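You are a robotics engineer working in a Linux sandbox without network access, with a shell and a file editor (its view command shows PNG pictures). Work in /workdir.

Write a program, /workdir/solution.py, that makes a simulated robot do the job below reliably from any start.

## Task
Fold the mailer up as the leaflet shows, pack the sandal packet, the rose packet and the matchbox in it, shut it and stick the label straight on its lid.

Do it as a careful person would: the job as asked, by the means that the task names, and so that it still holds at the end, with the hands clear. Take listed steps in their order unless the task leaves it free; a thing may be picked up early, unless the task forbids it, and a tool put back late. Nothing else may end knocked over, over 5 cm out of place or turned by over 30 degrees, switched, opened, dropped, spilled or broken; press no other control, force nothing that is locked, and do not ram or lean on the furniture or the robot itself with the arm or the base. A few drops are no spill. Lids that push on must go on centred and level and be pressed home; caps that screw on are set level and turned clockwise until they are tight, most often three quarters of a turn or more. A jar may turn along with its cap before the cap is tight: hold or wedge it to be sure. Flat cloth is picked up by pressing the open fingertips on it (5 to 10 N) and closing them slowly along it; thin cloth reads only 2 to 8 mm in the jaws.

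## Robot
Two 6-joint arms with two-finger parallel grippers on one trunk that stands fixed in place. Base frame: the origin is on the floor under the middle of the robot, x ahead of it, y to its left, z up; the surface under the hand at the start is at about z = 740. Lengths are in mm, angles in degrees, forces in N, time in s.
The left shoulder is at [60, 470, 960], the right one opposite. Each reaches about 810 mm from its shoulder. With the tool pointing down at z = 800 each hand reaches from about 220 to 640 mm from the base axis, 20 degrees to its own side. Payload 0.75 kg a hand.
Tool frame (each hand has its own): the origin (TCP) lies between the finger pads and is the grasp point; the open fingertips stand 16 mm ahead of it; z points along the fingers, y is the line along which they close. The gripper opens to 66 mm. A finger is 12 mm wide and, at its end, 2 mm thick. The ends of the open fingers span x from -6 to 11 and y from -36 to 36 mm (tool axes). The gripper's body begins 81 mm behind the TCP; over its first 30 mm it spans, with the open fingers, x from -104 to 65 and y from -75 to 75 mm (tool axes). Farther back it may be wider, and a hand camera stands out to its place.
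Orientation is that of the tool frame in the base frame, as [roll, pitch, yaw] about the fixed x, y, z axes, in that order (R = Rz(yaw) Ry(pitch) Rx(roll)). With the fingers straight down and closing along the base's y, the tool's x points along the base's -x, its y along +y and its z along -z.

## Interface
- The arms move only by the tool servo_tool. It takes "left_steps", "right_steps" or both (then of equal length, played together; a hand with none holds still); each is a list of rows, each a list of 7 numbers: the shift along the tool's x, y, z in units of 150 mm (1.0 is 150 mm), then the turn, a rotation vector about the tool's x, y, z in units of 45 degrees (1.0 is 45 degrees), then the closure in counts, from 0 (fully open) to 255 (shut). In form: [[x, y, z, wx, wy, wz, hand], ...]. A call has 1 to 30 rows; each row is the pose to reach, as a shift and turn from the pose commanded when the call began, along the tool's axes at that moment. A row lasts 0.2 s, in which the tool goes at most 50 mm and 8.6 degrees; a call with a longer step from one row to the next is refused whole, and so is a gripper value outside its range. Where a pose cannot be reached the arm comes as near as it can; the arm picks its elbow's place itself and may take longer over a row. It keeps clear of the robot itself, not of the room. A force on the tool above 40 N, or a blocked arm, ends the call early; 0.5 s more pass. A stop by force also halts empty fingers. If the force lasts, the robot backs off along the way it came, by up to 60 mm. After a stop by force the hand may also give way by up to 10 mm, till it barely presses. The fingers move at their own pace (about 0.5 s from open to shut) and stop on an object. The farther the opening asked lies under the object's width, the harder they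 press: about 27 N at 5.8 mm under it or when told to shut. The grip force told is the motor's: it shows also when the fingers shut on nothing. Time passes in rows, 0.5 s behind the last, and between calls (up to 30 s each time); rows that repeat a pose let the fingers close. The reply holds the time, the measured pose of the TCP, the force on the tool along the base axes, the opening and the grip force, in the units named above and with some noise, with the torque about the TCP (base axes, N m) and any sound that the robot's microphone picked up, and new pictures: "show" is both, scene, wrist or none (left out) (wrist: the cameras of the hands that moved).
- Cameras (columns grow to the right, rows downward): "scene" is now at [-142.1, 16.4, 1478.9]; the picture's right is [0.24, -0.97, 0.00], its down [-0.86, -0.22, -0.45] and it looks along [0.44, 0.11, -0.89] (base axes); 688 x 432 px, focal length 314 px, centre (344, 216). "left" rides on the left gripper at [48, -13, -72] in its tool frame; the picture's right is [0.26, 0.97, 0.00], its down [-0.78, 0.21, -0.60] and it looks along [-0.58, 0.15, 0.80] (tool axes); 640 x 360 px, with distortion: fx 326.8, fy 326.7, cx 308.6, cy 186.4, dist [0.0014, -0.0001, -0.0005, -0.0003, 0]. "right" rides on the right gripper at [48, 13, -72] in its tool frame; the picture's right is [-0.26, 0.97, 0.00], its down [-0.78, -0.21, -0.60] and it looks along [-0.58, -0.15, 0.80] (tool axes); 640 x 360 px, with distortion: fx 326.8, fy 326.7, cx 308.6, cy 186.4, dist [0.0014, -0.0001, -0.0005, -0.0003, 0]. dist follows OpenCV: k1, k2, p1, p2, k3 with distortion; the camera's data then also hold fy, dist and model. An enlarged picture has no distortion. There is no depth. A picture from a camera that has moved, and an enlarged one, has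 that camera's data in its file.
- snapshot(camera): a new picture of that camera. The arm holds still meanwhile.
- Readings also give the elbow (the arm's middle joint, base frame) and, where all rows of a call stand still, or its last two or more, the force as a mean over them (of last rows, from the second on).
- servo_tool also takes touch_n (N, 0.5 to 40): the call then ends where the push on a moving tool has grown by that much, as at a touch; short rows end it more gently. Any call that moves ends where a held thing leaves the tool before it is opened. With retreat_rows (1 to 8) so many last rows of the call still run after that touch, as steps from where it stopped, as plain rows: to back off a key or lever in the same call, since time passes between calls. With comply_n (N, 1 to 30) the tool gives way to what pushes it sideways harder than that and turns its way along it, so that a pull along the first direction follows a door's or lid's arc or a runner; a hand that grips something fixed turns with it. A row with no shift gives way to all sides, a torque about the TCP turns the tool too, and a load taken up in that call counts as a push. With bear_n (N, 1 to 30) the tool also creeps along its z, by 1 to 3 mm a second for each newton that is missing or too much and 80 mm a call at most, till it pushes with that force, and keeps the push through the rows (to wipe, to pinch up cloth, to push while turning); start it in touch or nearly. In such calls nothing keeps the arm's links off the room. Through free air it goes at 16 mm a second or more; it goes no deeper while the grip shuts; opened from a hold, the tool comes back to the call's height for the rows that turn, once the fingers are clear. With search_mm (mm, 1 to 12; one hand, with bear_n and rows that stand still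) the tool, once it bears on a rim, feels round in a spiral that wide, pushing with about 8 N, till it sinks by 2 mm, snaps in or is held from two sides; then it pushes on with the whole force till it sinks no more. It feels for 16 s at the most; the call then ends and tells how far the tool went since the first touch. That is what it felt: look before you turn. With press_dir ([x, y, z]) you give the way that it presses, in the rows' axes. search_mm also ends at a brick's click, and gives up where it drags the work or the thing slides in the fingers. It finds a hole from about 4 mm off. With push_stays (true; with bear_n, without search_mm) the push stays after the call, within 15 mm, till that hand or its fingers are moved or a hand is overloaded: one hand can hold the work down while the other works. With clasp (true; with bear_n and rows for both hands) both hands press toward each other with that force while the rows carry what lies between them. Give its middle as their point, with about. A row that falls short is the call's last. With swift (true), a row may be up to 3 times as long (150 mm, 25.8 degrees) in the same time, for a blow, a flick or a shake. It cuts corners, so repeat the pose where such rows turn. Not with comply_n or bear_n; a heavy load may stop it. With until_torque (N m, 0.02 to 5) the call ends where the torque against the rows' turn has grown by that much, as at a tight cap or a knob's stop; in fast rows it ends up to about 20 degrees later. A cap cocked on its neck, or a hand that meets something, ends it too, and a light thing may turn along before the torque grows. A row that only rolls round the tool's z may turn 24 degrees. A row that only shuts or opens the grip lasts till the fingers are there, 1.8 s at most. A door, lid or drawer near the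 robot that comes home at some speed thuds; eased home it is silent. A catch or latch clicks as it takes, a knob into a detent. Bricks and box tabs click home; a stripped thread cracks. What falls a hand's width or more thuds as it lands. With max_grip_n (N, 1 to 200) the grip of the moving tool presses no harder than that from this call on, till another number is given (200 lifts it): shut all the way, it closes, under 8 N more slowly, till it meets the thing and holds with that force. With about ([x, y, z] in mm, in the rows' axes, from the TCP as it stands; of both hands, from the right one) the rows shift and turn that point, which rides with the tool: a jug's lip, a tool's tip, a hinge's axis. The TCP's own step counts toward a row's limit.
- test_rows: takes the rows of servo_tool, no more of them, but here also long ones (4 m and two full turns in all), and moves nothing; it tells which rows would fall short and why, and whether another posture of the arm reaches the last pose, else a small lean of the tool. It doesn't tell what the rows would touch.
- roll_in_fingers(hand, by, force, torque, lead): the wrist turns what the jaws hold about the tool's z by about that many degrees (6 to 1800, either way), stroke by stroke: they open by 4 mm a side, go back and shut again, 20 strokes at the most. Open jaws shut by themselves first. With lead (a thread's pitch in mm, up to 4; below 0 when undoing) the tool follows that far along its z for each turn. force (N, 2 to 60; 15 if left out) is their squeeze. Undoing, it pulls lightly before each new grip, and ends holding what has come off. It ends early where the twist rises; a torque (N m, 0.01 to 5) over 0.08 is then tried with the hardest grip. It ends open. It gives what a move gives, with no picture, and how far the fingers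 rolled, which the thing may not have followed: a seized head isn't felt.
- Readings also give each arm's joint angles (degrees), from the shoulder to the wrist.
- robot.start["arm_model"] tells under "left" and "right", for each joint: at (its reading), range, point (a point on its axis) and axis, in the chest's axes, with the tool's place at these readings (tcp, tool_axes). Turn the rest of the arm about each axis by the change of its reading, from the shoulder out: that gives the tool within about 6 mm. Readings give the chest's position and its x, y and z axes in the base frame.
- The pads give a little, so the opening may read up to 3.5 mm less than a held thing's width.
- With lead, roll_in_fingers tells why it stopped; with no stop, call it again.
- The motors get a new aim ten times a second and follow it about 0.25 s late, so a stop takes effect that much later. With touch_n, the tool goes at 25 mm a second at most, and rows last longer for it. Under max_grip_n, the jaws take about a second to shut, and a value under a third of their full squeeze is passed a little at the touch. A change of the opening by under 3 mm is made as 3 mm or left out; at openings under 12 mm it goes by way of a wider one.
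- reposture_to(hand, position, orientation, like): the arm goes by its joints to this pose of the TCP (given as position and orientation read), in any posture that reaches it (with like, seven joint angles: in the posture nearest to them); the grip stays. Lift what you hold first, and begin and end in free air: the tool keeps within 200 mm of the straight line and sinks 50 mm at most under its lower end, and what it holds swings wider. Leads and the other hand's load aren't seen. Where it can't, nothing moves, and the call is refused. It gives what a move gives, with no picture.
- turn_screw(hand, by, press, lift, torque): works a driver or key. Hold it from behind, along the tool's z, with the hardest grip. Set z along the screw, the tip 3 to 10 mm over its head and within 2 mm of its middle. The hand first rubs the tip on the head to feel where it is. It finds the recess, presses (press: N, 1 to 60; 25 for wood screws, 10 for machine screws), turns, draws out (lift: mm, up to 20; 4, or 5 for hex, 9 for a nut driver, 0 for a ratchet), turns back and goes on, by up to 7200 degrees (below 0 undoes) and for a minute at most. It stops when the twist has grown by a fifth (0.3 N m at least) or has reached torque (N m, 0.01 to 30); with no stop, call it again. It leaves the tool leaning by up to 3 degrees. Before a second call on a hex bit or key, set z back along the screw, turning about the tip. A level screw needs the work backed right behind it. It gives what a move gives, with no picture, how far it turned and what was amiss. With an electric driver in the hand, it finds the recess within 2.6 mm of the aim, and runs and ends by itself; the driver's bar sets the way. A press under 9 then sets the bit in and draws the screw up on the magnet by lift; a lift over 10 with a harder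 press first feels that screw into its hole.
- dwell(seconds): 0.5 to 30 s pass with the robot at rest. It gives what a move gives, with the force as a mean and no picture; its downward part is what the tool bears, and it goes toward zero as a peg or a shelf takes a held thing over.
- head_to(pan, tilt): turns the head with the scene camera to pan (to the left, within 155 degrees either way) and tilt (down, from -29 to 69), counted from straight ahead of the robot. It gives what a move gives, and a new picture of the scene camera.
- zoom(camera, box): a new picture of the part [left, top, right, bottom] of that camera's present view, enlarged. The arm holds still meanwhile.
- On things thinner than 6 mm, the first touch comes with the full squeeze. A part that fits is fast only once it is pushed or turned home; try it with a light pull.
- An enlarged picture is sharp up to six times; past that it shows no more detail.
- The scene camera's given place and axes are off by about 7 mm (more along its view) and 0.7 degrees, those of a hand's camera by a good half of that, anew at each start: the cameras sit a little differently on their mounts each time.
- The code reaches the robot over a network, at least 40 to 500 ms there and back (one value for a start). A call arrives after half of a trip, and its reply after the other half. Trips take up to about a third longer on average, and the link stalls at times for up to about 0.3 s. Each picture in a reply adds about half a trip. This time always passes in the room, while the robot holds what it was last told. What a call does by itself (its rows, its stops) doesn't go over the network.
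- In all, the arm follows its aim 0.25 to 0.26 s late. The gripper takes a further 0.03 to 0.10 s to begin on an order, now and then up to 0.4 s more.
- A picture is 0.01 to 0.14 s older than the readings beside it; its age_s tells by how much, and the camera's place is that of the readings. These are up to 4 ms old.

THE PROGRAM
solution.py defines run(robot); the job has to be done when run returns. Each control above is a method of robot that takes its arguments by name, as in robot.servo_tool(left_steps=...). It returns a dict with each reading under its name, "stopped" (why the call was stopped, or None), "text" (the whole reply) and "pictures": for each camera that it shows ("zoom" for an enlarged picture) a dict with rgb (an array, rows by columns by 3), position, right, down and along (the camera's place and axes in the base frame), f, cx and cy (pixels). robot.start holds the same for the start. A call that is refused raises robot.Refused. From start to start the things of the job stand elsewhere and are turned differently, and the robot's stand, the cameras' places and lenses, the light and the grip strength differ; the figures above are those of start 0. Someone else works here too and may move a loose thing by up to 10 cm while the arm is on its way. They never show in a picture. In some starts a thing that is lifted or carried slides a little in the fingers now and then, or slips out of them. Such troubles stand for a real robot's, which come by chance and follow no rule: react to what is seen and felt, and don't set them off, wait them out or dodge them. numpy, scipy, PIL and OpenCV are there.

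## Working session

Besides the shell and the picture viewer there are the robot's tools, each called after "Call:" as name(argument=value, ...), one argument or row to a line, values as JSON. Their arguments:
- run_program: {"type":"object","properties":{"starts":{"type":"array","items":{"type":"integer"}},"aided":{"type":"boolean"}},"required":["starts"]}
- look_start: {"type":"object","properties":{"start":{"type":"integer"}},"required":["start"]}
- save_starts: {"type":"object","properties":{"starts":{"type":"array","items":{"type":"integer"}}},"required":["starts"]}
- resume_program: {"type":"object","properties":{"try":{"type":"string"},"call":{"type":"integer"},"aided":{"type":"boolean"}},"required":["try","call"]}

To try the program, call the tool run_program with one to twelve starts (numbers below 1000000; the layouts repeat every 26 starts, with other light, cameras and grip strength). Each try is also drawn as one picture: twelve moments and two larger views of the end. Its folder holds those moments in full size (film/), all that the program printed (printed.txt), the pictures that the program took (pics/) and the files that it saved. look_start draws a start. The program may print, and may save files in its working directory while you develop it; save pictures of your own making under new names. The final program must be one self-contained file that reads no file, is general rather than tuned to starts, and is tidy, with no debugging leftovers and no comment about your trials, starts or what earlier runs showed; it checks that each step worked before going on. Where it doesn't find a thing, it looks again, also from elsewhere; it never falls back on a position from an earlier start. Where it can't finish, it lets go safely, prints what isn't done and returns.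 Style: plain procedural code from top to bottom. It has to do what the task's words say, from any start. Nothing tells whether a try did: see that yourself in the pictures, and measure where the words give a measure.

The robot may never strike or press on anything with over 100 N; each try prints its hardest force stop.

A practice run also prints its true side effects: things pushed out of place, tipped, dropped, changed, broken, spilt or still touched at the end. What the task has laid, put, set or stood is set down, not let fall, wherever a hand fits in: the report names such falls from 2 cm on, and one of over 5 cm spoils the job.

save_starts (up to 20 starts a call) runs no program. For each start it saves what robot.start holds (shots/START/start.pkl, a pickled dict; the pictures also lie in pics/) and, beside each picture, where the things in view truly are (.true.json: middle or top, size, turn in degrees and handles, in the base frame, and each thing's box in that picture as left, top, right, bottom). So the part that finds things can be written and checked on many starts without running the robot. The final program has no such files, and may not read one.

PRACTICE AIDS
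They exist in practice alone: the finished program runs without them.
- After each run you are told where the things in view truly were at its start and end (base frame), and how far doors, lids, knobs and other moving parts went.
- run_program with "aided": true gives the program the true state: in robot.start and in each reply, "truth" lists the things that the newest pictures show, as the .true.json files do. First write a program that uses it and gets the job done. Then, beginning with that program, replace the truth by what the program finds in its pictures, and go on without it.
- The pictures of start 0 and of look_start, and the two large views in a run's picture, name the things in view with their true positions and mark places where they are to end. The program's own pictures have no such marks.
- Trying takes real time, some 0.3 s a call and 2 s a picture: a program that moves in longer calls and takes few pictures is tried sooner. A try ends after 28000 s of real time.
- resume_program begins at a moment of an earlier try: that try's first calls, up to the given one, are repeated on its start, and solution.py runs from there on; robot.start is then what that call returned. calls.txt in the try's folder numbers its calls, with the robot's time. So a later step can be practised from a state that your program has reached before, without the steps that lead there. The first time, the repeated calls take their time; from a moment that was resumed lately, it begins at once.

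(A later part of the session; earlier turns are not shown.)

```bash
cd /workdir && cat src/45_room.py src/50_shut.py src/60_label.py src/70_job.py
```

```text
# ---------------------------------------------------------------- setting out the work

# Balls (x, y, z, radius) that the hands sweep on either side of the blank while they fold it.
HAND_ROOM = [(223, -81, 84, 14), (258, -38, 88, 22), (237, -32, 60, 20), (223, -29, 40, 14), (206, -25, 14, 9),
             (223, 40, 83, 14), (150, -80, 30, 18), (150, 82, 30, 18), (150, 30, 30, 18), (163, 184, 63, 22)]


def work_room(pose, things):
    """How far the things keep from the blank at that pose and from the hands that fold it."""
    balls = np.array([(s * x, y, z, r) for s in (1, -1) for x, y, z, r in HAND_ROOM] + [(x, y, 0, 0) for x, y, _ in FLAT])
    return (things.query(place(pose, balls[:, :3]), distance_upper_bound=80)[0] - balls[:, 3]).min()


def choose_work_pose():
    """A pose for the mailer in which both arms reach all of it, clear of the clutter."""
    things, best = cKDTree(S["clutter"]), vec(352, -12, -90)
    poses = [vec(x, y, yaw) for x in (349, 352, 358) for y in range(-44, 37, 4) for yaw in (-93, -90, -87)]
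    return max(poses, key=lambda pose: min(15, work_room(pose, things)) - np.linalg.norm((pose - best) * (2, 1, 4)) / 20)


def poses_along(route):
    return np.vstack([np.linspace(a, b, 2 + int(np.linalg.norm((b - a) * (1, 1, 4)) / 12)) for a, b in zip(route, route[1:])])


def plan_route():
    """Poses through which the flat blank can slide to its work pose without touching the clutter or the robot."""
    start, goal = S["box"], S["work"]
    things = cKDTree(np.vstack([S["clutter"], [(170, y, TABLE) for y in range(-300, 300, 8)]]))
    turns = sorted((goal[:2] + (x, y) for x in range(-30, 46, 15) for y in range(-75, 46, 15)), key=lambda p: np.linalg.norm(p - goal[:2]))
    routes = [[start, goal]] + [[start, vec(*p, start[2]), vec(*p, goal[2]), goal] for p in turns]

    def spare(route):
        gaps = np.array([things.query(place(pose, RIM_POINTS), distance_upper_bound=30)[0].min() for pose in poses_along(route)])
        steps = np.arange(len(gaps))
        return min(0, (gaps - np.minimum(14, np.minimum(gaps[0] + steps, gaps[-1] + steps[::-1]) - 4)).min())

    return routes[0] if spare(routes[0]) == 0 else max(routes, key=spare)


def gap(things, name, pose):
    return min(30, things.query(block_points(pose, GOODS[name]), distance_upper_bound=30)[0].min())


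def free_of_work(name, pose, margin):
    """Whether a good at that pose is out of the way of the blank's route and of the hands that fold it."""
    return bool(S["locked"]) or (gap(S["swept"], name, pose) > margin
                                 and work_room(S["work"], cKDTree(block_points(pose, GOODS[name]))) > margin)


def free_spots(name):
    """Poses on the table where a good is out of the way and can be picked up again, the roomy ones first."""
    things, corner = obstacles(name), vec(600, -290)
    poses = [vec(x, y, yaw) for x in range(280, 626, 15) for y in range(-380, -90, 15) for yaw in (0, -30, -60, -90, 30)]
    poses.sort(key=lambda pose: np.linalg.norm(pose[:2] - corner) + abs(pose[2] + 60) / 4)
    for margin, holds in ((20, PACKING_HOLDS), (13, PACKING_HOLDS), (12, PACKING_HOLDS if S["locked"] else ALL_HOLDS[:30])):
        for pose in poses:
            if (gap(things, name, pose) > margin and free_of_work(name, pose, margin)
                    and any(can_hold(name, pose, hold, things) for hold in holds)):
                yield pose


def pressing_axes(hand, points):
    """Axes for a closed hand that presses at all these points, leaning towards its shoulder as its reach needs; or None."""
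    inward = unit((shoulder(hand) - points[0]) * (1, 1, 0))
    for lean in np.r_[np.arange(0.45, 0.95, 0.05), 0.4, 0.3, 0.2]:
        R = tool_axes(-UP - inward * lean, np.cross(inward, UP) if lean > 0.42 else vec(0, 1, 0))
        if all(reachable(hand, *tip_at(p + UP * z, R)) for p in points for z in (0, 60)):
            return R
    return None


def slide(tracks, force):
    """Press with closed fingertips and take them along tracks of points, one track for each hand."""
    axes = {hand: pressing_axes(hand, track) for hand, track in tracks.items()}
    if any(R is None for R in axes.values()):
        raise Failed("a thing lies out of reach")
    stops = {hand: [tip_at(p + UP * corner_drop(axes[hand]), axes[hand]) for p in track] for hand, track in tracks.items()}
    for hand in tracks:
        swing(hand, shifted(stops[hand][0], UP * 55), 0, max_grip_n=200)
    play({hand: rows_through(hand, [shifted(stops[hand][0], UP * 8)], rest=2) for hand in tracks})
    play({hand: rows_through(hand, [stops[hand][0], (*stops[hand][0], -UP * force)], 4, rest=1) for hand in tracks})
    play({hand: [(joints_for(hand, *b), SHUT, (unit(b[0] - a[0] + 1e-6) * 0.4 - UP) * force) for a, b in zip(path, path[1:])]
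          for hand, path in stops.items()})
    play({hand: [(S["aim"][hand], SHUT, S["push"][hand])] * 2 + rows_through(hand, [path[-1], shifted(path[-1], UP * 8)], 4)
          for hand, path in stops.items()})
    play({hand: rows_through(hand, [shifted(path[-1], UP * 55)]) for hand, path in stops.items()})


def draw_out(name):
    """Slide a good that cannot be picked up where it lies to where it can. Tells whether there was a way."""
    pose, things, mailer = S["goods"][name], obstacles(name, mailer=False), cKDTree(mailer_points())
    everything, top = obstacles(name), (0, 0, GOODS[name][2])
    for length, bearing in itertools.product((30, 50, 75, 100, 130), range(-240, -59, 15)):
        poses = np.linspace(pose, pose + vec(cos(bearing), sin(bearing), 0) * length, 3 + length // 8)
        track = [place(p, top) for p in poses]
        if (all(gap(tree, name, p) >= min(8, gap(tree, name, pose) - 2) for tree in (things, mailer) for p in poses)
                and all(any(can_hold(name, p, hold, everything) for hold in ALL_HOLDS[::3]) for p in poses[-2:])
                and pressing_axes("right", track) is not None):
            note("draw out", name, pose, poses[-1])
            slide({"right": track}, 4)
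            S["goods"][name] = poses[-1]
            return True
    return False


def put_aside(name):
    """Move a good to a free spot, or at least to where it can be picked up. Tells whether there was a way."""
    things = obstacles(name)
    holds = list(itertools.islice(holds_for(name, S["goods"][name], ALL_HOLDS), 10))
    moves = ((spot + (0, 0, half), hold) for spot in free_spots(name) for hold in holds for half in (0, 180)
             if can_hold(name, spot + (0, 0, half), hold, things))
    spot, hold = next(moves, (None, None)) if holds else (None, None)
    note("aside", name, S["goods"][name], hold, spot)
    if hold is None and not draw_out(name):
        return False
    if hold is not None and np.linalg.norm((spot - S["goods"][name])[:2]) < 20 and name not in goods_in_the_way() and not S["locked"]:
        return False
    if hold is not None and pick(name, hold):
        swing("right", good_grasp(spot, hold, 32))
        if still_holds(name):
            set_down(name, spot, hold, GOODS[name][0] + 10)
    find_goods([name])
    return True


def goods_in_the_way():
    return [name for name, pose in S["goods"].items() if not free_of_work(name, pose, 8)]


def clear_the_way():
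    """Move one good that is in the way; if none of them can be moved yet, one of the others."""
    names = sorted(S["goods"], key=lambda name: (name not in goods_in_the_way(), S["goods"][name][0] < 480, S["goods"][name][1]))
    if not any(put_aside(name) for name in names):
        raise Failed("the goods that lie in the way cannot be moved")


def slide_blank(goal):
    """Slide the flat blank to a pose with both hands. In a turn, it trails them a little."""
    start = S["box"]
    poses = np.linspace(start, goal + (0, 0, np.clip(goal[2] - start[2], -3.5, 3.5)),
                        4 + int(np.linalg.norm((goal - start) * (1, 1, 1.5)) / 8))
    half = (start + goal) / 2
    middle = np.clip(rz(half[2]).T @ (vec(345, 0, 0) - half * (1, 1, 0)), (-60, -20, 0), (60, 30, 0))
    slide({hand: [place(pose, middle + rz(half[2]).T @ vec(0, 70 * SIDE[hand], CARD)) for pose in poses] for hand in HANDS}, 9)
    S["box"] = goal
    look()
    note("slid", start, goal, S["box"] - goal)


def off_work_pose():
    return np.linalg.norm((S["box"] - S["work"]) * (1, 1, 3))


def set_out():
    """Clear the goods off the blank and out of its way, and slide it to where both hands can work on it."""
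    S["work"] = choose_work_pose()
    for _ in range(5):
        route = plan_route()
        note("route", *route, work_room(S["work"], cKDTree(S["clutter"])))
        S["swept"] = cKDTree(np.vstack([place(pose, FLAT) for pose in poses_along(route)]))
        until(lambda: not goods_in_the_way(), clear_the_way, "the goods could not be cleared away", 8)
        if off_work_pose() < 12:
            return
        for a, b in zip(route, route[1:]):
            parts = 1 + int(abs(b[2] - a[2]) / 40)
            for pose in np.linspace(a, b, parts + 1)[1:]:
                if np.linalg.norm((pose - S["box"]) * (1, 1, 3)) > 8:
                    slide_blank(pose)
        find_goods(GOODS)
    raise Failed("the blank could not be brought to the work pose")


# ---------------------------------------------------------------- the lid

HELD_LID = -7
LID_TOP = 49.0


def on_lid(x, along, lid=HELD_LID):
    """A point in the lid's plane, so far from its hinge, in the mailer's axes."""
    return folded("lid", {**S["angles"], "lid": lid}, (x, 99 + along, CARD / 2))


def hold_lid(hand):
    """Pinch the upright lid from above and press the tray to the table by it."""
    s = -SIDE[hand]
    R = leaning((0.65 * s, 0, 1), (0, 1, 0), (s, 0, 0))
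    pose = tip_at(at(*on_lid(20 * s, 84, S["angles"]["lid"] - 2)), R)
    swing(hand, shifted(pose, -R[:, 2] * 90), 34, max_grip_n=200)
    move(hand, [pose], step=12, rest=2)
    move(hand, [pose], opening=0, rest=3)
    pose = tip_at(at(*on_lid(20 * s, 84)), turn(way(1, 0, 0) * HELD_LID) @ R)
    move(hand, [pose, (*pose, way(*unit(on_lid(0, 0) - on_lid(0, 50))) * 10)], step=4, rest=1)


def withdraw(hand, opening, distance):
    release(hand, opening, -aim_of(hand)[1][:, 2] * distance)


def crease_wing(hand):
    """Sweep a wing of the held lid in with the closed fingertips, far past square."""
    s, name = -SIDE[hand], hand + " wing"
    last = 152 if S["angles"][name] < 60 else 152 + 1.6 * (90 - S["angles"][name])

    def pose(wing, off=0.0, up=0.0):
        spot = folded(name, {**S["angles"], "lid": HELD_LID, name: wing}, (s * 106, 171, -4 - off))
        R = leaning((s * 0.5, -0.4 * np.clip((wing - 60) / 80, 0, 1), 1), (0, 1, 0), (-s, 0, 0))
        return tip_at(at(*spot) + UP * up, R)

    hold_lid(other(hand))
    swing(hand, shifted(pose(0, 22), way(s * 50, 0, 30)), 0, max_grip_n=200)
    move(hand, [pose(0, 22), pose(0, 5)], step=10)
    move(hand, [(*pose(w), way(-s * sin(w), -cos(w), 0) * 1.4) for w in np.linspace(0, min(last, 166), 11)], step=6, rest=1)
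    peek(hand)
    wait(8)
    move(hand, [pose(w) for w in (130, 110, 90)] + [pose(75, 10), pose(75, 60, 30)], step=12)
    before, S["angles"][name] = S["angles"][name], 90
    park(hand)
    withdraw(other(hand), 30, 90)
    park(other(hand))
    S["angles"][name] = before
    look({name: (90, 15), "lid": (S["angles"]["lid"], 4)})


def turn_tuck():
    """Take the tuck flap by its faces and turn it forward about its crease, leaning on the lid meanwhile."""
    def pose(tuck, lid):
        a, b = folded("tuck", {**S["angles"], "lid": lid, "tuck": tuck}, [(30, 212, CARD / 2), (30, 222, CARD / 2)])
        return tip_at(at(*a), leaning(b - a + (2, 0, 0), np.cross(b - a, (1, 0, 0)), (-1, 0, 0)))

    first, lid = S["angles"]["tuck"], S["angles"]["lid"]
    start = pose(first, lid)
    swing("right", shifted(start, -start[1][:, 2] * 50), 36, max_grip_n=200)
    move("right", [start], step=10, rest=2)
    move("right", [start], opening=0, rest=3)
    move("right", [(*start, -UP * 7)], step=4)
    move("right", [(*pose(tuck, max(HELD_LID, lid - 2 - (tuck - first) / 4)), way(0, -0.1, -1) * 7)
                   for tuck in np.linspace(first, 100, 11)[1:]], step=8, rest=1)
    S["angles"].update(lid=HELD_LID, tuck=100)
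    peek("right")


def corner_row(lid, tuck, lean, sideways, reach, push, wider=0.0):
    """A row in which the left fingertips pinch lid and tuck flap from outside, the front one so far from their crease."""
    creases = {**S["angles"], "lid": lid, "tuck": tuck}
    front = folded("tuck", creases, (-15, 198 + reach, 0))
    normal, closing, back = vec(0, cos(lid), sin(lid)), vec(0, cos(lean), sin(lean)), vec(0, -sin(lean), cos(lean))
    opening = (folded("lid", creases, (-15, 150, 0)) - front) @ normal / (closing @ normal)
    R = leaning(back - vec(tan(sideways), 0, 0), closing, (1, 0, 0))
    tips = at(*(front + closing * (opening - wider) / 2 + back * 5 * abs(sin(sideways))))
    return joints_for("left", *tip_at(tips, R)), counts(opening + wider), way(0, *push)


def take_corner():
    """Take the tuck flap over with the left hand: one finger behind the lid, the other rolling the flap down."""
    def row(tuck, push=0.0):
        return corner_row(HELD_LID, tuck, -15, 37, 33, (0, -push))

    start = forward("left", row(100)[0] + S["offset"]["left"])
    swing("left", shifted(start, way(-40, 0, 65)), 44, max_grip_n=200)
    move("left", [shifted(start, UP * 14), shifted(start, UP * 3)], step=8)
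    play({"left": [row(100)] * 2 + [row(103, 1)] * 2})
    peek("left")
    withdraw("right", 14, 55)
    play({"left": [row(tuck, 1.5) for tuck in np.linspace(106, 125, 7)]})
    peek("left")
    S["angles"]["tuck"] = 125
    move("right", [shifted(aim_of("right"), way(130, 0, 70))], step=30)
    park("right")


def lower_lid():
    """Lower the lid with its tuck flap pinched in, till the flap is well inside the front wall, and let the flap go."""
    def row(lid):
        lean, sideways, reach = (np.interp(lid, (HELD_LID, 25, 73), ends) for ends in ((-15, 10, 40), (37, 15, -5), (33, 32, 25)))
        return corner_row(lid, 125, lean, sideways, reach, vec(sin(lid), -cos(lid)) * 1.5 - vec(cos(lid), sin(lid)) * 0.6)

    def pose(lid, lean, opening):
        R = leaning((0.1, -tan(lean), 1), (0, cos(lean), sin(lean)), (1, 0, 0))
        return tip_at(at(*folded("lid", {**S["angles"], "lid": lid}, (-15, 198 - 24, 0))), R, way(0, 1, 0), opening)

    play({"left": [row(lid) for lid in np.linspace(HELD_LID, 73, 30)]})
    peek("left")
    play({"left": [(joints_for("left", *pose(73, lean, o)), counts(o), -UP * 0.6)
                   for lean, o in ((37, 30), (32, 33), (27, 37), (22, 42), (17, 48), (12, 52), (8, 52))]})
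    peek("left")
    move("left", [(*pose(lid, lean, 52), -UP * 1.5) for lid, lean in np.linspace((76, 4), (88, -8), 5)], step=5, rest=1)
    peek("left")
    let_go("left")


def press_lid():
    R = leaning((-0.3, 0, 1), (1, 0, 0), (0, 1, 0))

    def pose(lid):
        return tip_at(at(*on_lid(0, 86, lid)) + UP * (CARD / 2 + corner_drop(R)), R)

    start = min(S["angles"]["lid"], 88)
    swing("left", shifted(pose(start), UP * 40), 0, max_grip_n=200)
    move("left", [pose(start - 6)], rest=1)
    move("left", [(*pose(lid), -UP * 1.5) for lid in np.linspace(start, 90, 4)] + [(*pose(91), -UP * 8)], step=3, rest=2)
    peek("left")
    wait(3)
    let_go("left")
    look({"lid": (91, 5), "tuck": (88, 3)})


def shut_lid():
    turn_tuck()
    take_corner()
    lower_lid()
    S["angles"].update(lid=85, tuck=95)
    park("left")
    S["angles"].update(lid=30, tuck=75)
    look({"lid": (86, 15), "tuck": (92, 10)})


# ---------------------------------------------------------------- the label

LABEL_SPOT = (20, 1.5, 0)


def slide_shut_box():
    """Slide the shut mailer away from the robot, to make room for the hand that brings the label."""
    start = tip_at(at(0, -15, LID_TOP + 1.5), leaning((0, -0.3, 1), (1, 0, 0), (0, 1, 0)))
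    change = vec(418 - S["box"][0], np.clip(S["box"][1], -15, 15) - S["box"][1], 0)
    swing("left", shifted(start, UP * 60), 64, max_grip_n=200)
    move("left", [shifted(start, UP * 10)], rest=1)
    move("left", [start, (*start, -UP * 7)], step=4, rest=1)
    move("left", [(*shifted(start, change * t), unit(change) * 2.8 - UP * 7) for t in (0.2, 1)], step=8, rest=2)
    let_go("left")
    S["box"] = S["box"] + change
    look({"lid": (angle("lid"), 3)})


def label_grasp(pose, hold, height, back=0.0):
    """TCP pose that holds the label's free end by its faces. hold is (half turns, pitch, turn about the upright)."""
    flip, pitch, yaw = hold
    R = rz(pose[2] + yaw) @ tool_axes(vec(0, cos(pitch), -sin(pitch)), UP) @ rz(180 * flip)
    return tip_at(place(pose, (0, -30 - back, height)), R)


def label_spot():
    return vec(*at(*LABEL_SPOT)[:2], S["box"][2])


def choose_label_hold():
    """The flattest and straightest hold with which the left hand gets at the label and can lay it on the lid."""
    def fits(pose, hold, places):
        poses = [label_grasp(pose, hold, *where) for where in places]
        return all(reachable("left", *p) and room_for("left", joints_for("left", *p), 20, nothing) > 3 for p in poses)

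    nothing = cKDTree([(0, 0, 0)])
    holds = itertools.product((1, 0), range(35, 66, 5), range(-30, 31, 5))
    for flip, pitch, yaw in sorted(holds, key=lambda hold: hold[1] + 1.5 * abs(hold[2])):
        if (fits(S["label"], (flip, pitch, yaw), ((FEEDER_TOP, 0), (FEEDER_TOP, 22), (FEEDER_TOP + 40, 30), (160, 10)))
                and fits(label_spot(), (flip, 35, yaw), ((LID_TOP + 6, 0), (LID_TOP + 6, 28), (LID_TOP + 86, -17)))):
            return flip, pitch, yaw
    raise Failed("the label lies out of reach")


def take_label(hold):
    """Pinch the end of the label that juts out of the feeder and peel it off. Tells whether it still lay there."""
    pose = S["label"]
    swing("left", label_grasp(pose, hold, FEEDER_TOP + 40, 30), 30, rest=2, max_grip_n=200, show="wrist")
    seen = find_thing(hand_view("left"), "label", FEEDER_TOP, pose, 0.4)
    note("  hover label", hold, S["share"], None if seen is None else seen - pose)
    if seen is None or np.linalg.norm((seen - pose)[:2]) > 10:
        return False
    move("left", [label_grasp(pose, hold, FEEDER_TOP, 22), label_grasp(pose, hold, FEEDER_TOP)], step=8, rest=2)
    move("left", [label_grasp(pose, hold, FEEDER_TOP)], opening=0, rest=4)
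    peek("left")
    move("left", [label_grasp(pose, hold, height, back) for height, back in ((85, 2), (100, 2), (120, 5), (160, 10))], step=4, rest=2)
    S["carrying"] = "label"
    return True


def lay_label(hold):
    """Set the label's far end on the lid and lower the rest; pin it with the other hand while the fingers slide off it."""
    def pose(slope, lift=0.0):
        return label_grasp(label_spot(), hold, LID_TOP + 70 * sin(slope) + lift, 70 * (cos(slope) - 1))

    swing("left", pose(41, 40))
    move("left", [pose(41, 8)], step=8, rest=2)
    label_shot()
    S["carrying"] = None
    move("left", [pose(slope) for slope in (41, 20, 5)], step=3, rest=2)
    peek("left")
    presser = leaning((0.75, 0.15, 1), (0, 1, 0), (1, 0, 0))
    press("right", LABEL_SPOT[0], 14, presser, 24, 9, LID_TOP)
    R = pose(5)[1]
    ajar = shifted(pose(5), R[:, 1] * np.sign(R[2, 1]) * 4)
    move("left", [ajar], opening=10, rest=3)
    move("left", [shifted(ajar, way(0, -28, 0))], step=3, rest=1)
    move("left", [shifted(ajar, way(0, -28, 60))])
    park("left")
    let_go("right")


def rub_label():
    """Press the label on all over."""
    R = leaning((0.5, 0, 1), (0, 1, 0), (1, 0, 0))
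    spots = [tip_at(at(LABEL_SPOT[0] + x, LABEL_SPOT[1] + y, LID_TOP + corner_drop(R)), R) for x in (0, -20, 20) for y in (-16, 16)]
    swing("right", shifted(spots[0], UP * 40), 32)
    for spot in spots:
        move("right", [shifted(spot, UP * 8), spot, (*spot, -UP * 8), (*spot, -UP * 8), spot, shifted(spot, UP * 8)], step=6)
    let_go("right")


def stick_label():
    park(*HANDS)
    S["label"] = find_on_table("label", S["label"])
    flip, pitch, yaw = choose_label_hold()
    if take_label((flip, pitch, yaw)):
        lay_label((flip, 35, yaw))
        rub_label()
        look({"lid": (angle("lid"), 3)})
        cam = scene_view(block_corners(label_spot(), (100, 120, 0), LID_TOP))
        S["stuck"] = find_thing(cam, "label", LID_TOP, label_spot())
        note("stuck", S["share"], None if S["stuck"] is None else rz(-S["box"][2]) @ (S["stuck"] - label_spot()), truth().get("label"))


# ---------------------------------------------------------------- the job

def until(done, step, trouble, tries=3):
    """Repeat a step till what is seen and heard bears it out."""
    for _ in range(tries):
        if not done():
            step()
    if not done():
        raise Failed(trouble)


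def angle(name):
    return S["angles"][name]


def survey_table():
    calibrate()
    look()
    S["label"] = find_on_table("label")
    find_goods(GOODS)
    find_clutter()
    checkpoint("seen")


def start_front_wall():
    set_out()
    checkpoint("set")
    pry_front_wall()


def fold_walls():
    until(lambda: angle("front") > 13, start_front_wall, "the front wall could not be lifted", 8)
    checkpoint("pried")
    until(lambda: angle("front") > 62 and angle("back") > 50, crease_walls, "the front and back walls do not stand")
    checkpoint("walls")
    for hand in HANDS:
        until(lambda: not open_ears(hand), lambda: fold_ears(hand), f"the {hand} ears are not folded in")
        checkpoint("ears")


def raise_sides():
    for hand in HANDS:
        until(lambda: side_fold(hand) > 6.5, lambda: pry_side(hand), f"the {hand} side could not be lifted", 8)
        until(lambda: angle(hand + " outer") > 35, lambda: raise_side(hand), f"the {hand} side does not stand")
        checkpoint("side up")


def lock_sides():
    for hand in HANDS[::-1]:
        until(lambda: hand in S["locked"], lambda: lock_side(hand), f"the {hand} side is not locked", 2)
        checkpoint("locked")


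def pack_goods():
    until(lambda: np.linalg.norm((S["box"] - TRAY) * (1, 1, 2)) < 14, shift_tray, "the tray could not be drawn into reach")
    for name in GOODS:
        if name == "matchbox":
            spread_packets()
        until(lambda: name in S["packed"], lambda: pack(name), f"the {name} is not packed", 6)
    checkpoint("packed")


def shut_mailer():
    for hand in HANDS:
        until(lambda: angle(hand + " wing") > 84, lambda: crease_wing(hand), f"the lid's {hand} wing is not folded")
    checkpoint("wings")
    until(lambda: angle("lid") > 70, shut_lid, "the lid is not down", 1)
    press_lid()
    checkpoint("shut")


def label_mailer():
    until(lambda: S["box"][0] > 403, slide_shut_box, "the shut mailer could not be slid")
    checkpoint("slid")
    until(lambda: S["stuck"] is not None, stick_label, "the label is not on the lid")
    checkpoint("labelled")
```

```bash
cd /workdir && cat dev/harness.py dev/e31.py dev/build.py dev/sum.py dev/tr.py
```

```text
# ================= dev harness
import pickle, os, copy, time, traceback
np.set_printoptions(precision=1, suppress=True, linewidth=200)
LOG = []
def note(*a):
    with open('notes.txt', 'a') as f:
        print('[%d]' % S.get('calls', 0), *[round(float(x), 2) if isinstance(x, (float, np.floating)) else x for x in a], file=f)
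SHORT = {'front wall':'F','back wall':'B','left front ear':'eLF','right front ear':'eRF','left back ear':'eLB','right back ear':'eRB','left outer wall':'oL','right outer wall':'oR','left wall top':'tL','right wall top':'tR','left inner wall':'iL','right inner wall':'iR','lid':'lid','tuck flap':'tuck','left lid wing':'wL','right lid wing':'wR'}
def truth(r=None):
    r = r or S.get('last') or S['reply']
    return {t['name']: t for t in r.get('truth', [])}
def angles(r=None):
    T = truth(r); m = T.get('mailer')
    return (('%s y%d t%d ' % ([int(x) for x in m['centre']], m['yaw'], m['tilt'])) if m else '') + ' '.join('%s=%d' % (v, round(T['mailer ' + k]['now'])) for k, v in SHORT.items() if 'mailer ' + k in T)
class Spy:
    def __init__(s, robot): s.r = robot; s.start = robot.start; s.Refused = robot.Refused
    def __getattr__(s, name):
        f = getattr(s.r, name)
        def g(**k):
            try: r = f(**k)
            finally: S['calls'] = S.get('calls', 0) + 1
            S['last'] = r
            LOG.append(dict(n=S['calls'], name=name, args=k, stage=S.get('stage'), reply={a: b for a, b in r.items() if a != 'pictures'}, command=copy.deepcopy(S.get('command')), aim=copy.deepcopy(S.get('aim')), **{a: copy.deepcopy(S.get(a)) for a in ('push','grip','heading','box')}))
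            if name == 'servo_tool':
                why = r['stopped'] or next((v for a, v in r.items() if 'out of reach' in a), None)
                if why and 'touch' not in why[:90]: note('  !!', why[:200])
                for a in r:
                    if 'sound' in a or 'heard' in a: note('  sound', a, r[a])
            return r
        return g
def checkpoint(name):
    S['stage'] = name
    note('== checkpoint', name, angles())
    pickle.dump({k: v for k, v in S.items() if k not in ('robot', 'last')}, open('ck_%d.pkl' % S['calls'], 'wb'))
def state(hand, pt=None):
    p, R = pose_of(hand); a, _ = aim_of(hand)
    tip = p + R @ (TIP if pt is None else pt); b = S['box']
    return '%s tip %s lag %s F %s o%.1f' % (hand[0], rz(b[2]).T @ (tip - place(b, (0, 0, 0))), rz(b[2]).T @ (a - p), rz(b[2]).T @ vec(*S['reply'][hand + '_wrist_force']), S['reply'][hand + '_opening'])
def shot(tag='', wide=1.0):
    c = zoom_on(place(S['box'], [(x * wide, y * wide, z) for x in (-150, 150) for y in (-100, 130) for z in (0, 110)]))
    note('shot', tag, angles())
    return c
def run(robot):
    spy = Spy(robot)
    try:
        if RESUME:
            S.update(pickle.load(open(RESUME, 'rb'))); S['robot'] = spy; S['reply'] = robot.start if 'left_position' in robot.start else S['reply']
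        else:
            begin(spy); S['calls'] = 0
        experiment()
    except Failed as e:
        note('FAILED', e); print('FAILED', e)
    except Exception:
        note(traceback.format_exc()); print(traceback.format_exc()[-600:])
    finally:
        pickle.dump(dict(log=LOG, S={k: v for k, v in S.items() if k not in ('robot', 'last')}), open('log.pkl', 'wb'))
def experiment():
    S.setdefault('stuck',None)
    stages=[survey_table, fold_walls, raise_sides, lock_sides, pack_goods, shut_mailer, label_mailer]
    try:
        for k in range(S.get('next',0),len(stages)):
            S['next']=k; stages[k](); S['next']=k+1; checkpoint('after '+stages[k].__name__)
        print('DONE')
    finally:
        close('end',zs=(0,180))
import sys,glob,os
# build.py exp.py [run call]
src=''.join(open(f).read() for f in sorted(glob.glob('/workdir/src/*.py')))
res=None
if len(sys.argv)>2:
    res=f'/workdir/runs/{sys.argv[2]}/ck_{sys.argv[3]}.pkl'; assert os.path.exists(res),res
open('/workdir/solution.py','w').write(src+open('/workdir/dev/harness.py').read()+open('/workdir/dev/common.py').read()+f'\nRESUME={res!r}\n'+open(sys.argv[1]).read())
compile(open('/workdir/solution.py').read(),'s','exec')
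# sum.py RUN [regex] : compact summary of each start's notes
import sys,glob,re
pat=sys.argv[2] if len(sys.argv)>2 else None
for d in sorted(glob.glob('/workdir/runs/%s_*'%sys.argv[1]),key=lambda d:int(d.split('start')[1])):
    try: L=open(d+'/notes.txt').read().splitlines()
    except Exception: print(d,'no notes'); continue
    name=d.split('_')[-1]
    if pat:
        for l in L:
            if re.search(pat,l): print(name[5:],re.sub(r' +',' ',l)[:170])
        continue
    cks=[l for l in L if 'checkpoint' in l]
    last=re.search(r'(\[\d+\]) == checkpoint ([a-z_ ]+)',cks[-1]).groups() if cks else ''
    stops=[re.sub(r'.*?(\[\d+\]).*?!! (.{0,50}).*',r'\1\2',l) for l in L if '!!' in l and 'left the tool' not in l]
    print(name,*last,'| pries',sum('] pry ' in l for l in L),'clicks',sum('click' in l and 'sound' in l for l in L),'lost',sum(' lost ' in l for l in L),
          'sounds',[re.sub(r'.*?(\[\d+\]).*heard (.*)',r'\1\2',l) for l in L if 'sound' in l and 'click' not in l],*[l for l in L if 'FAILED' in l or 'Error' in l],*stops[:4])
# tr.py RUN_START first last [keys] : true angles call by call
import pickle,sys
AB={'front wall':'F','back wall':'B','lid':'lid','tuck flap':'tuck'}
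def short(n): n=n[7:]; return AB.get(n,''.join(w[0] for w in n.split()))
def table(run,a,b,keys=None):
    for e in pickle.load(open(f'/workdir/runs/{run}/log.pkl','rb'))['log']:
        if a<=e['n']<=b:
            T={short(t['name']):round(t['now']) for t in e['reply'].get('truth',[]) if 'now' in t}
            yield e,{k:v for k,v in T.items() if not keys or k in keys}
if __name__=='__main__':
    last=None
    for e,T in table(sys.argv[1],int(sys.argv[2]),int(sys.argv[3]),sys.argv[4].split(',') if len(sys.argv)>4 else None):
        s=' '.join('%s%d'%kv for kv in sorted(T.items()))
        if s!=last and s: print(e['n'],s,end=' | ')
        last=s
    print()
```

```bash
cd /workdir && cat dev/common.py; sed -n '/after lock_sides/,$p' runs/072_start3/notes.txt | cut -c1-220 | head -40
```

```text
LONG={'front':'front wall','back':'back wall','tuck':'tuck flap','lid':'lid',**{h+' '+a:h+' '+b for h in HANDS for a,b in (('front ear','front ear'),('back ear','back ear'),('outer','outer wall'),('top','wall top'),('inner','inner wall'),('wing','lid wing'))}}
def ang(name):
    t=truth().get('mailer '+LONG[name]); return t['now'] if t else np.nan
def close(tag,xs=(-190,190),ys=(-110,150),zs=(0,120)):
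    c=zoom_on([at(x,y,z) for x in xs for y in ys for z in zs]); note(tag,angles()); return c
def true_box():
    T=truth(); m=T['mailer']; x0=vec(m['centre'][0],m['centre'][1],m['yaw']); P=[(vec(0,0,0),vec(*m['centre']))]; A=[]
    for n,loc,ax in (('front wall',(0,-50.9,0),(-1,0,0)),('back wall',(0,50.9,0),(1,0,0)),('left outer wall',(-85.7,0,0),(0,1,0)),('right outer wall',(85.7,0,0),(0,-1,0))):
        t=T.get('mailer '+n)
        if t: P.append((vec(*loc),vec(*t['pivot']))); A.append((vec(*ax),vec(*t['axis'])))
    return least_squares(lambda x:np.concatenate([(place(x,a)-b)[:2] for a,b in P]+[(rz(x[2])@a-b)[:2]*100 for a,b in A]+[[x[2]-x0[2]]]),x0).x
def follow_truth():
    if 'mailer' not in truth(): note('no truth'); return
    S.setdefault('bias',S['box']-true_box()); S['box']=true_box()+S['bias']
    S.setdefault('angles',{}).update({n:ang(n) for n in LONG if ang(n)==ang(n)})
def mf(p): return rz(S['box'][2]).T@(p-at(0,0,0))
def true_good(n):
    t=truth().get(n); 
    if not t: return None
    return vec(t['centre'][0],t['centre'][1],t['yaw'])+vec(*S['bias'][:2],0)
def goods_in_box():
    T=truth(); return {n[:4]:(mf(vec(*T[n]['centre']))+rz(S['box'][2]).T@vec(*S['bias'][:2],0)).round().tolist()+[round(wrap(T[n]['yaw']-S['box'][2],180)),T[n]['tilt']] for n in GOODS if n in T}
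def label_shot(r=75):
    p=tip_of('left')+vec(30,0,-20); c=zoom_on([p+vec(x,y,0) for x in (-r,r) for y in (-r,r)]); t=truth().get('label'); note('label',t and (t['centre'],t['yaw'],t['tilt'],t['size'])); return c
def angles_now(): return angles()
def abbr(n): return ''.join(w[0] for w in n.split()) if ' ' in n else n
def seen_against_truth(doubts):
    T=truth(); o='%s '%S['box']
    if 'mailer' in T:
        S.setdefault('bias',S['box']-true_box()); e=S['box']-true_box()-S['bias']; e[2]=wrap(e[2])
        if abs(e).max()>1: o+='ERR%s '%e
        if T['mailer']['tilt']: o+='TILT%d '%T['mailer']['tilt']
    return o+' '.join('%s=%d%s'%(abbr(n),round(S['angles'][n]),'' if abs(ang(n)-S['angles'][n])<2 else '?' if ang(n)!=ang(n) else '(%d)'%ang(n)) for n in doubts if doubts[n]>2 or abs(ang(n)-S['angles'][n])>3)
def thing_against_truth(n,pose):
    t=truth().get(n)
    if pose is None or not t: return pose
    e=pose-vec(*t['centre'][:2],t['yaw']); e[2]=wrap(e[2],180); return '%s err %s'%(pose,e)
DEBUG=False
def peek(hand):
    note(' ',inspect.stack()[1].function,state(hand))
    if DEBUG: close('   ',zs=(0,180))
import inspect
[283] == checkpoint after lock_sides [365, -8, 741] y-90 t0 wR=0
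[284] sandal packet [0.9] [ 606.3 -274.7  -61.9] err [ 2.3 -1.7 -1.9]
[284] aside sandal packet [ 606.3 -274.7  -61.9] (1, 0, 0) [ 610. -275.  -60.]
[286]   hover sandal packet [0.73] [ 1.9 -0.5  2. ]
[288] sandal packet r tip [258.3 236.3   4.2] lag [3.5 3.4 3.8] F [ 3.1 -5.3  5. ] o37.2 7.2
[292] sandal packet r tip [258.1 240.8   4.4] lag [3.9 2.7 3.6] F [-0.9  2.7  4.6] o37.2
[296] sandal packet [0.89] [ 608.3 -268.8  -62. ] err [ 2.3 -1.8 -2. ]
[297] look [0.9] [369.1 -10.4 -90.6] 
[298]   packed? sandal packet 0.0 {'sand': [256.0, 244.0, 11.0, 31, 0], 'rose': [231.0, 138.0, 11.0, 31, 0], 'matc': [156.0, 198.0, 8.0, -71, 0]}
[299] sandal packet [0.89] [ 608.3 -268.7  -61.9] err [ 2.3 -1.7 -1.9]
[299] aside sandal packet [ 608.3 -268.7  -61.9] (1, 0, 0) [ 610. -275.  -60.]
[301]   hover sandal packet [0.62] [ 1.8 -0.7  2.2]
[303] sandal packet r tip [252.3 238.9   3.5] lag [3.4 2.9 4.6] F [ 2.9 -6.2  3.9] o37.2 7.6
[307] sandal packet r tip [259.6 240.7   3.7] lag [2.4 2.9 4.3] F [ 0.5 -1.5  4.3] o37.2
[311] sandal packet [0.88] [ 607.9 -270.4  -61.9] err [ 1.9 -1.4 -1.9]
[312] look [0.9] [369.1 -10.4 -90.6] 
[313]   packed? sandal packet 0.0 {'sand': [258.0, 244.0, 11.0, 31, 0], 'rose': [231.0, 138.0, 11.0, 31, 0], 'matc': [157.0, 198.0, 8.0, -71, 0]}
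[314] sandal packet [0.9] [ 607.9 -270.3  -61.9] err [ 1.9 -1.3 -1.9]
[314] aside sandal packet [ 607.9 -270.3  -61.9] (1, 0, 0) [ 610. -275.  -60.]
[316]   hover sandal packet [0.76] [ 1.8 -0.6  1.9]
[318] sandal packet r tip [254.2 235.8   2. ] lag [3.1 5.3 6. ] F [  5.6 -15.6   1.7] o37.2 7.6
[322] sandal packet r tip [260.  240.3   2.5] lag [1.9 3.1 5.5] F [-1.1  4.4  2. ] o37.2
[326] sandal packet [0.9] [ 608.6 -270.2  -62.2] err [ 2.6 -2.2 -2.2]
[327] look [0.9] [369.1 -10.4 -90.6] 
[328]   packed? sandal packet 0.0 {'sand': [257.0, 244.0, 11.0, 31, 0], 'rose': [231.0, 138.0, 11.0, 31, 0], 'matc': [157.0, 198.0, 8.0, -71, 0]}
[329] sandal packet [0.9] [ 608.7 -270.2  -62.3] err [ 2.7 -2.2 -2.3]
[329] aside sandal packet [ 608.7 -270.2  -62.3] (1, 0, 0) [ 610. -275.  -60.]
[331]   hover sandal packet [0.61] [ 1.9 -0.8  1.9]
[333] sandal packet r tip [253.9 238.2   0.7] lag [3.4 3.8 7.3] F [  5.6 -15.3   2.7] o37.2 7.5
[337] sandal packet r tip [259.8 240.7   2.6] lag [2.1 2.8 5.4] F [-0.6  1.1  2.3] o37.2
[341] sandal packet [0.93] [ 608.5 -270.3  -62.1] err [ 2.5 -2.3 -2.1]
[342] look [0.91] [369.1 -10.4 -90.6] 
[343]   packed? sandal packet 0.0 {'sand': [257.0, 244.0, 11.0, 31, 0], 'rose': [231.0, 138.0, 11.0, 31, 0], 'matc': [157.0, 198.0, 8.0, -71, 0]}
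[344] sandal packet [0.9] [ 608.5 -270.4  -62.2] err [ 2.5 -2.4 -2.2]
[344] aside sandal packet [ 608.5 -270.4  -62.2] (1, 0, 0) [ 610. -275.  -60.]
[346]   hover sandal packet [0.62] [ 1.9 -0.9  2.2]
[348] sandal packet r tip [254.1 237.    1.7] lag [3.2 4.9 6.3] F [  5.7 -16.2   2.1] o37.2 7.5
[352] sandal packet r tip [260.2 239.4   2. ] lag [1.8 4.  6. ] F [-1.6  2.1  2.2] o37.2
[356] sandal packet [0.88] [ 607.8 -270.3  -62.2] err [ 1.8 -2.3 -2.2]
[357] look [0.9] [369.1 -10.4 -90.6] 
```

```bash
cd /workdir && for s in 9 12 14; do echo == $s; sed -n '/checkpoint wings/,$p' runs/072_start$s/notes.txt | cut -c1-260 | head -32; done
```

```text
== 9
[393] == checkpoint wings [370, -18, 741] y-90 t0 wR=93
[398]   turn_tuck r tip [ 27.8  49.3 146.9] lag [ 2.   1.9 -0.6] F [ 6.5 -1.8 11.6] o1.0
[401]   take_corner l tip [-14.9  48.8 146.2] lag [ 0.   0.1 -2.9] F [-1.7  2.   6.6] o33.1
[405]   take_corner l tip [-14.1  46.7 131.4] lag [-0.9  3.1  0.3] F [0.6 0.8 4.5] o27.5
[408]   lower_lid l tip [-15.  -23.7  66. ] lag [ 0.1 -2.7 -2.6] F [-10.2  -3.1   4.4] o25.0
[409]   lower_lid l tip [-15.4 -40.9  70.6] lag [ 0.4 -4.2 -1.8] F [-12.4  -3.9   1.6] o52.5
[410]   lower_lid l tip [-15.1 -46.2  57.7] lag [ 0.2 -2.7 -0.9] F [-14.9  -7.3   2.2] o52.3
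[414] look [0.94] [362.2 -12.6 -88.3] lid=85? tuck=92?
[417]   press_lid l tip [  0.5 -36.9  51.5] lag [-0.4  1.3 -4.5] F [-5.  -2.6 18.6] o0.0
[422]   lost 0.48 [371.9 -12.2 -87.3] [374, -35, 741] y-88 t0 wR=93
[424] look [0.95] [372.8 -32.1 -87.3] ERR[1.2 0.2 0.4] lid=91? tuck=88?
[424] == checkpoint shut [374, -35, 741] y-88 t0 wR=93
[424] == checkpoint after shut_mailer [374, -35, 741] y-88 t0 wR=93
[432] look [0.98] [420.1 -15.5 -87.4] lid=90?
[432] == checkpoint slid [422, -18, 741] y-88 t0 wR=93
[433] label [1.0] [572.7 330.3 -77.3] err [-4.3  3.3  0.7]
[434]   hover label (0, 35, 0) [0.94] [-0.3 -0.5 -0.2]
[436]   take_label l tip [-329.7  137.7   77.6] lag [-3.5  0.8 -2.6] F [-2.4 -8.2  8.9] o2.7
[440] label ([436.0, -34.0, 822.0], -88.0, 40, [60.0, 80.0, 0.0])
[441]   lay_label l tip [ 19.9 -23.9  62. ] lag [ 0.1 -4.2 -6.7] F [-12.8  -3.4  10.7] o0.2
[461]   lost 0.05 [413.9 -19.5 -94.2] [434, -24, 741] y-37 t0 tuck=62
[463] look [0.78, 0.78] [432.  -20.7 -36.3] lid=90?
[464] stuck [0.25] None {'name': 'label', 'centre': [455.0, -21.0, 814.0], 'size': [60.0, 80.0, 0.0], 'yaw': -36.0, 'tilt': 35, 'foot_top_z': [791.0, 838.0]}
[465] label [0.0] None
[469] end [434, -24, 741] y-37 t0 tuck=62
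[469] FAILED the label was not found
== 12
[371] == checkpoint wings [360, -21, 741] y-88 t0 wR=93
[376]   turn_tuck r tip [ 31.1  51.4 146.2] lag [-1.1 -0.3  0. ] F [ 7.  -1.9 11.7] o1.0
[379]   take_corner l tip [-15.7  49.4 145.2] lag [ 0.8 -0.6 -1.8] F [-5.6 -7.4  3.1] o33.2
[383]   take_corner l tip [-14.9  45.7 130.4] lag [-0.1  3.9  1.4] F [-1.7 -2.5  5. ] o28.0
[386]   lower_lid l tip [-14.5 -24.9  66.8] lag [-0.4 -1.6 -3.5] F [-12.9  -3.8   4.4] o25.2
[387]   lower_lid l tip [-16.  -41.6  70.9] lag [ 1.2 -3.6 -2.1] F [-14.2  -6.2   2. ] o52.8
[388]   lower_lid l tip [-13.  -43.1  70.5] lag [ -1.6  -5.7 -13.8] F [-16.8  -7.4  15.6] o51.4
[392] look [0.91] [340.2 -17.6 -76.7] lid=84? tuck=92?
[395]   !! stopped in row 13 (left hand): the force on the tool passed its limit at 43 N (the readings are from after the stop); the commanded pose is now the measured one
[395]   press_lid l tip [ 12.3 -35.1  78.8] lag [0. 0. 0.] F [3.9 0.8 1.2] o0.0
[400] look [0.9] [349.  -33.3 -73.8] lid=90? tuck=88?
[400] == checkpoint shut [345, -34, 741] y-74 t0 wR=93
[400] == checkpoint after shut_mailer [345, -34, 741] y-74 t0 wR=93
[408]   lost 0.19 [401.3 -14.2 -75.9] [371, -21, 741] y-76 t0 wR=93
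[410] look [0.9] [374.5 -20.8 -75.7] ERR[-1.3 -0.1  0.5] lid=90?
[418] look [0.91] [415.4 -16.5 -75.8] ERR[-1.4  0.2  0.3] lid=90?
[418] == checkpoint slid [412, -17, 741] y-76 t0 
[419] label [1.0] [429.3 208.  -61.5] err [2.3 0.  0.5]
[420]   hover label (0, 35, -5) [1.0] [-1.2 -0.5  0.6]
[422]   take_label l tip [-207.3   37.1   77.2] lag [ 0.5  2.2 -2.3] F [-1.5 -2.9  4.8] o3.1
[426] label ([428.0, -35.0, 822.0], -78.0, 39, [60.0, 80.0, 0.0])
[427]   lay_label l tip [ 21.9 -24.5  62.3] lag [-1.7 -3.6 -7.2] F [-5.6 -0.1  6.7] o0.3
[447]   lost 0.43 [405.5 -31.3 -78.6] [404, -43, 741] y-79 t0 wR=93
[449] look [0.8, 0.8] [ 407.8  -42.5 -258.6] ERR[  -1.     0.2 -179.5] lid=88?
[450] stuck [0.0] None {'name': 'label', 'centre': [422.0, -60.0, 815.0], 'size': [60.0, 80.0, 0.0], 'yaw': -79.0, 'tilt': 35, 'foot_top_z': [792.0, 838.0]}
[451] label [0.0] None
[455] end [404, -43, 741] y-79 t0 wR=93
[455] FAILED the label was not found
== 14
[358] == checkpoint wings [363, -8, 741] y-91 t0 tR=87 wR=89
[363]   turn_tuck r tip [ 28.4  49.3 146.8] lag [ 1.5  1.9 -0.6] F [ 7.8 -2.6 11.9] o0.8
[366]   take_corner l tip [-15.1  49.2 145.5] lag [ 0.3 -0.3 -2.1] F [-3.  -0.8  6.1] o33.2
[370]   take_corner l tip [-14.2  47.7 129.3] lag [-0.8  2.   2.4] F [-2.8 -4.   4.6] o27.3
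[373]   lower_lid l tip [-15.1 -23.5  66. ] lag [ 0.2 -3.  -2.6] F [-10.9  -3.6   4.1] o25.0
[374]   lower_lid l tip [-16.8 -41.2  70. ] lag [ 1.7 -3.9 -1.2] F [-13.7  -6.    1.6] o52.7
[375]   lower_lid l tip [-16.5 -47.3  57.5] lag [ 1.5 -1.6 -0.7] F [-15.4  -9.1   2.2] o52.5
[379] look [1.0] [360.5  -4.2 -90.6] lid=84? tuck=92?
[382]   press_lid l tip [ -1.5 -35.9  45.8] lag [1.5 0.1 0.6] F [-1.7 -0.8 11.1] o0.0
[387] look [1.0] [360.5  -4.3 -90.6] lid=90? tuck=88?
[387] == checkpoint shut [357, -4, 741] y-91 t0 tR=87
[387] == checkpoint after shut_mailer [357, -4, 741] y-91 t0 tR=87
[395] look [0.98] [ 429.6  -15.9 -115.4] lid=90?
[395] == checkpoint slid [426, -16, 741] y-116 t0 tR=87
[396] label [1.0] [476.2 376.2 -84.7] err [ 4.2 -0.8  0.3]
[398]   hover label (1, 35, 0) [0.95] [-1.7  1.4 -0.3]
[400]   take_label l tip [-356.5 -149.9   78. ] lag [-2.5 -1.6 -2.9] F [  1.1 -13.2  12.3] o2.7
[404] label ([429.0, -36.0, 824.0], -114.0, 40, [60.0, 80.0, 0.0])
[405]   lay_label l tip [ 18.5 -27.3  57.8] lag [ 1.5 -0.9 -2.7] F [0.9 2.1 3.6] o0.2
[426] look [1.0] [ 428.9  -15.5 -115.5] lid=90?
[427] stuck [1.0] [-5.6  0.2  2.1] {'name': 'label', 'centre': [421.0, -29.0, 789.0], 'size': [60.0, 80.0, 0.0], 'yaw': -114.0, 'tilt': 2, 'foot_top_z': [787.0, 790.0]}
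[427] == checkpoint labelled [425, -15, 741] y-115 t0 tR=87
[427] == checkpoint after label_mailer [425, -15, 741] y-115 t0 tR=87
[428] end [425, -15, 741] y-115 t0 tR=87
```

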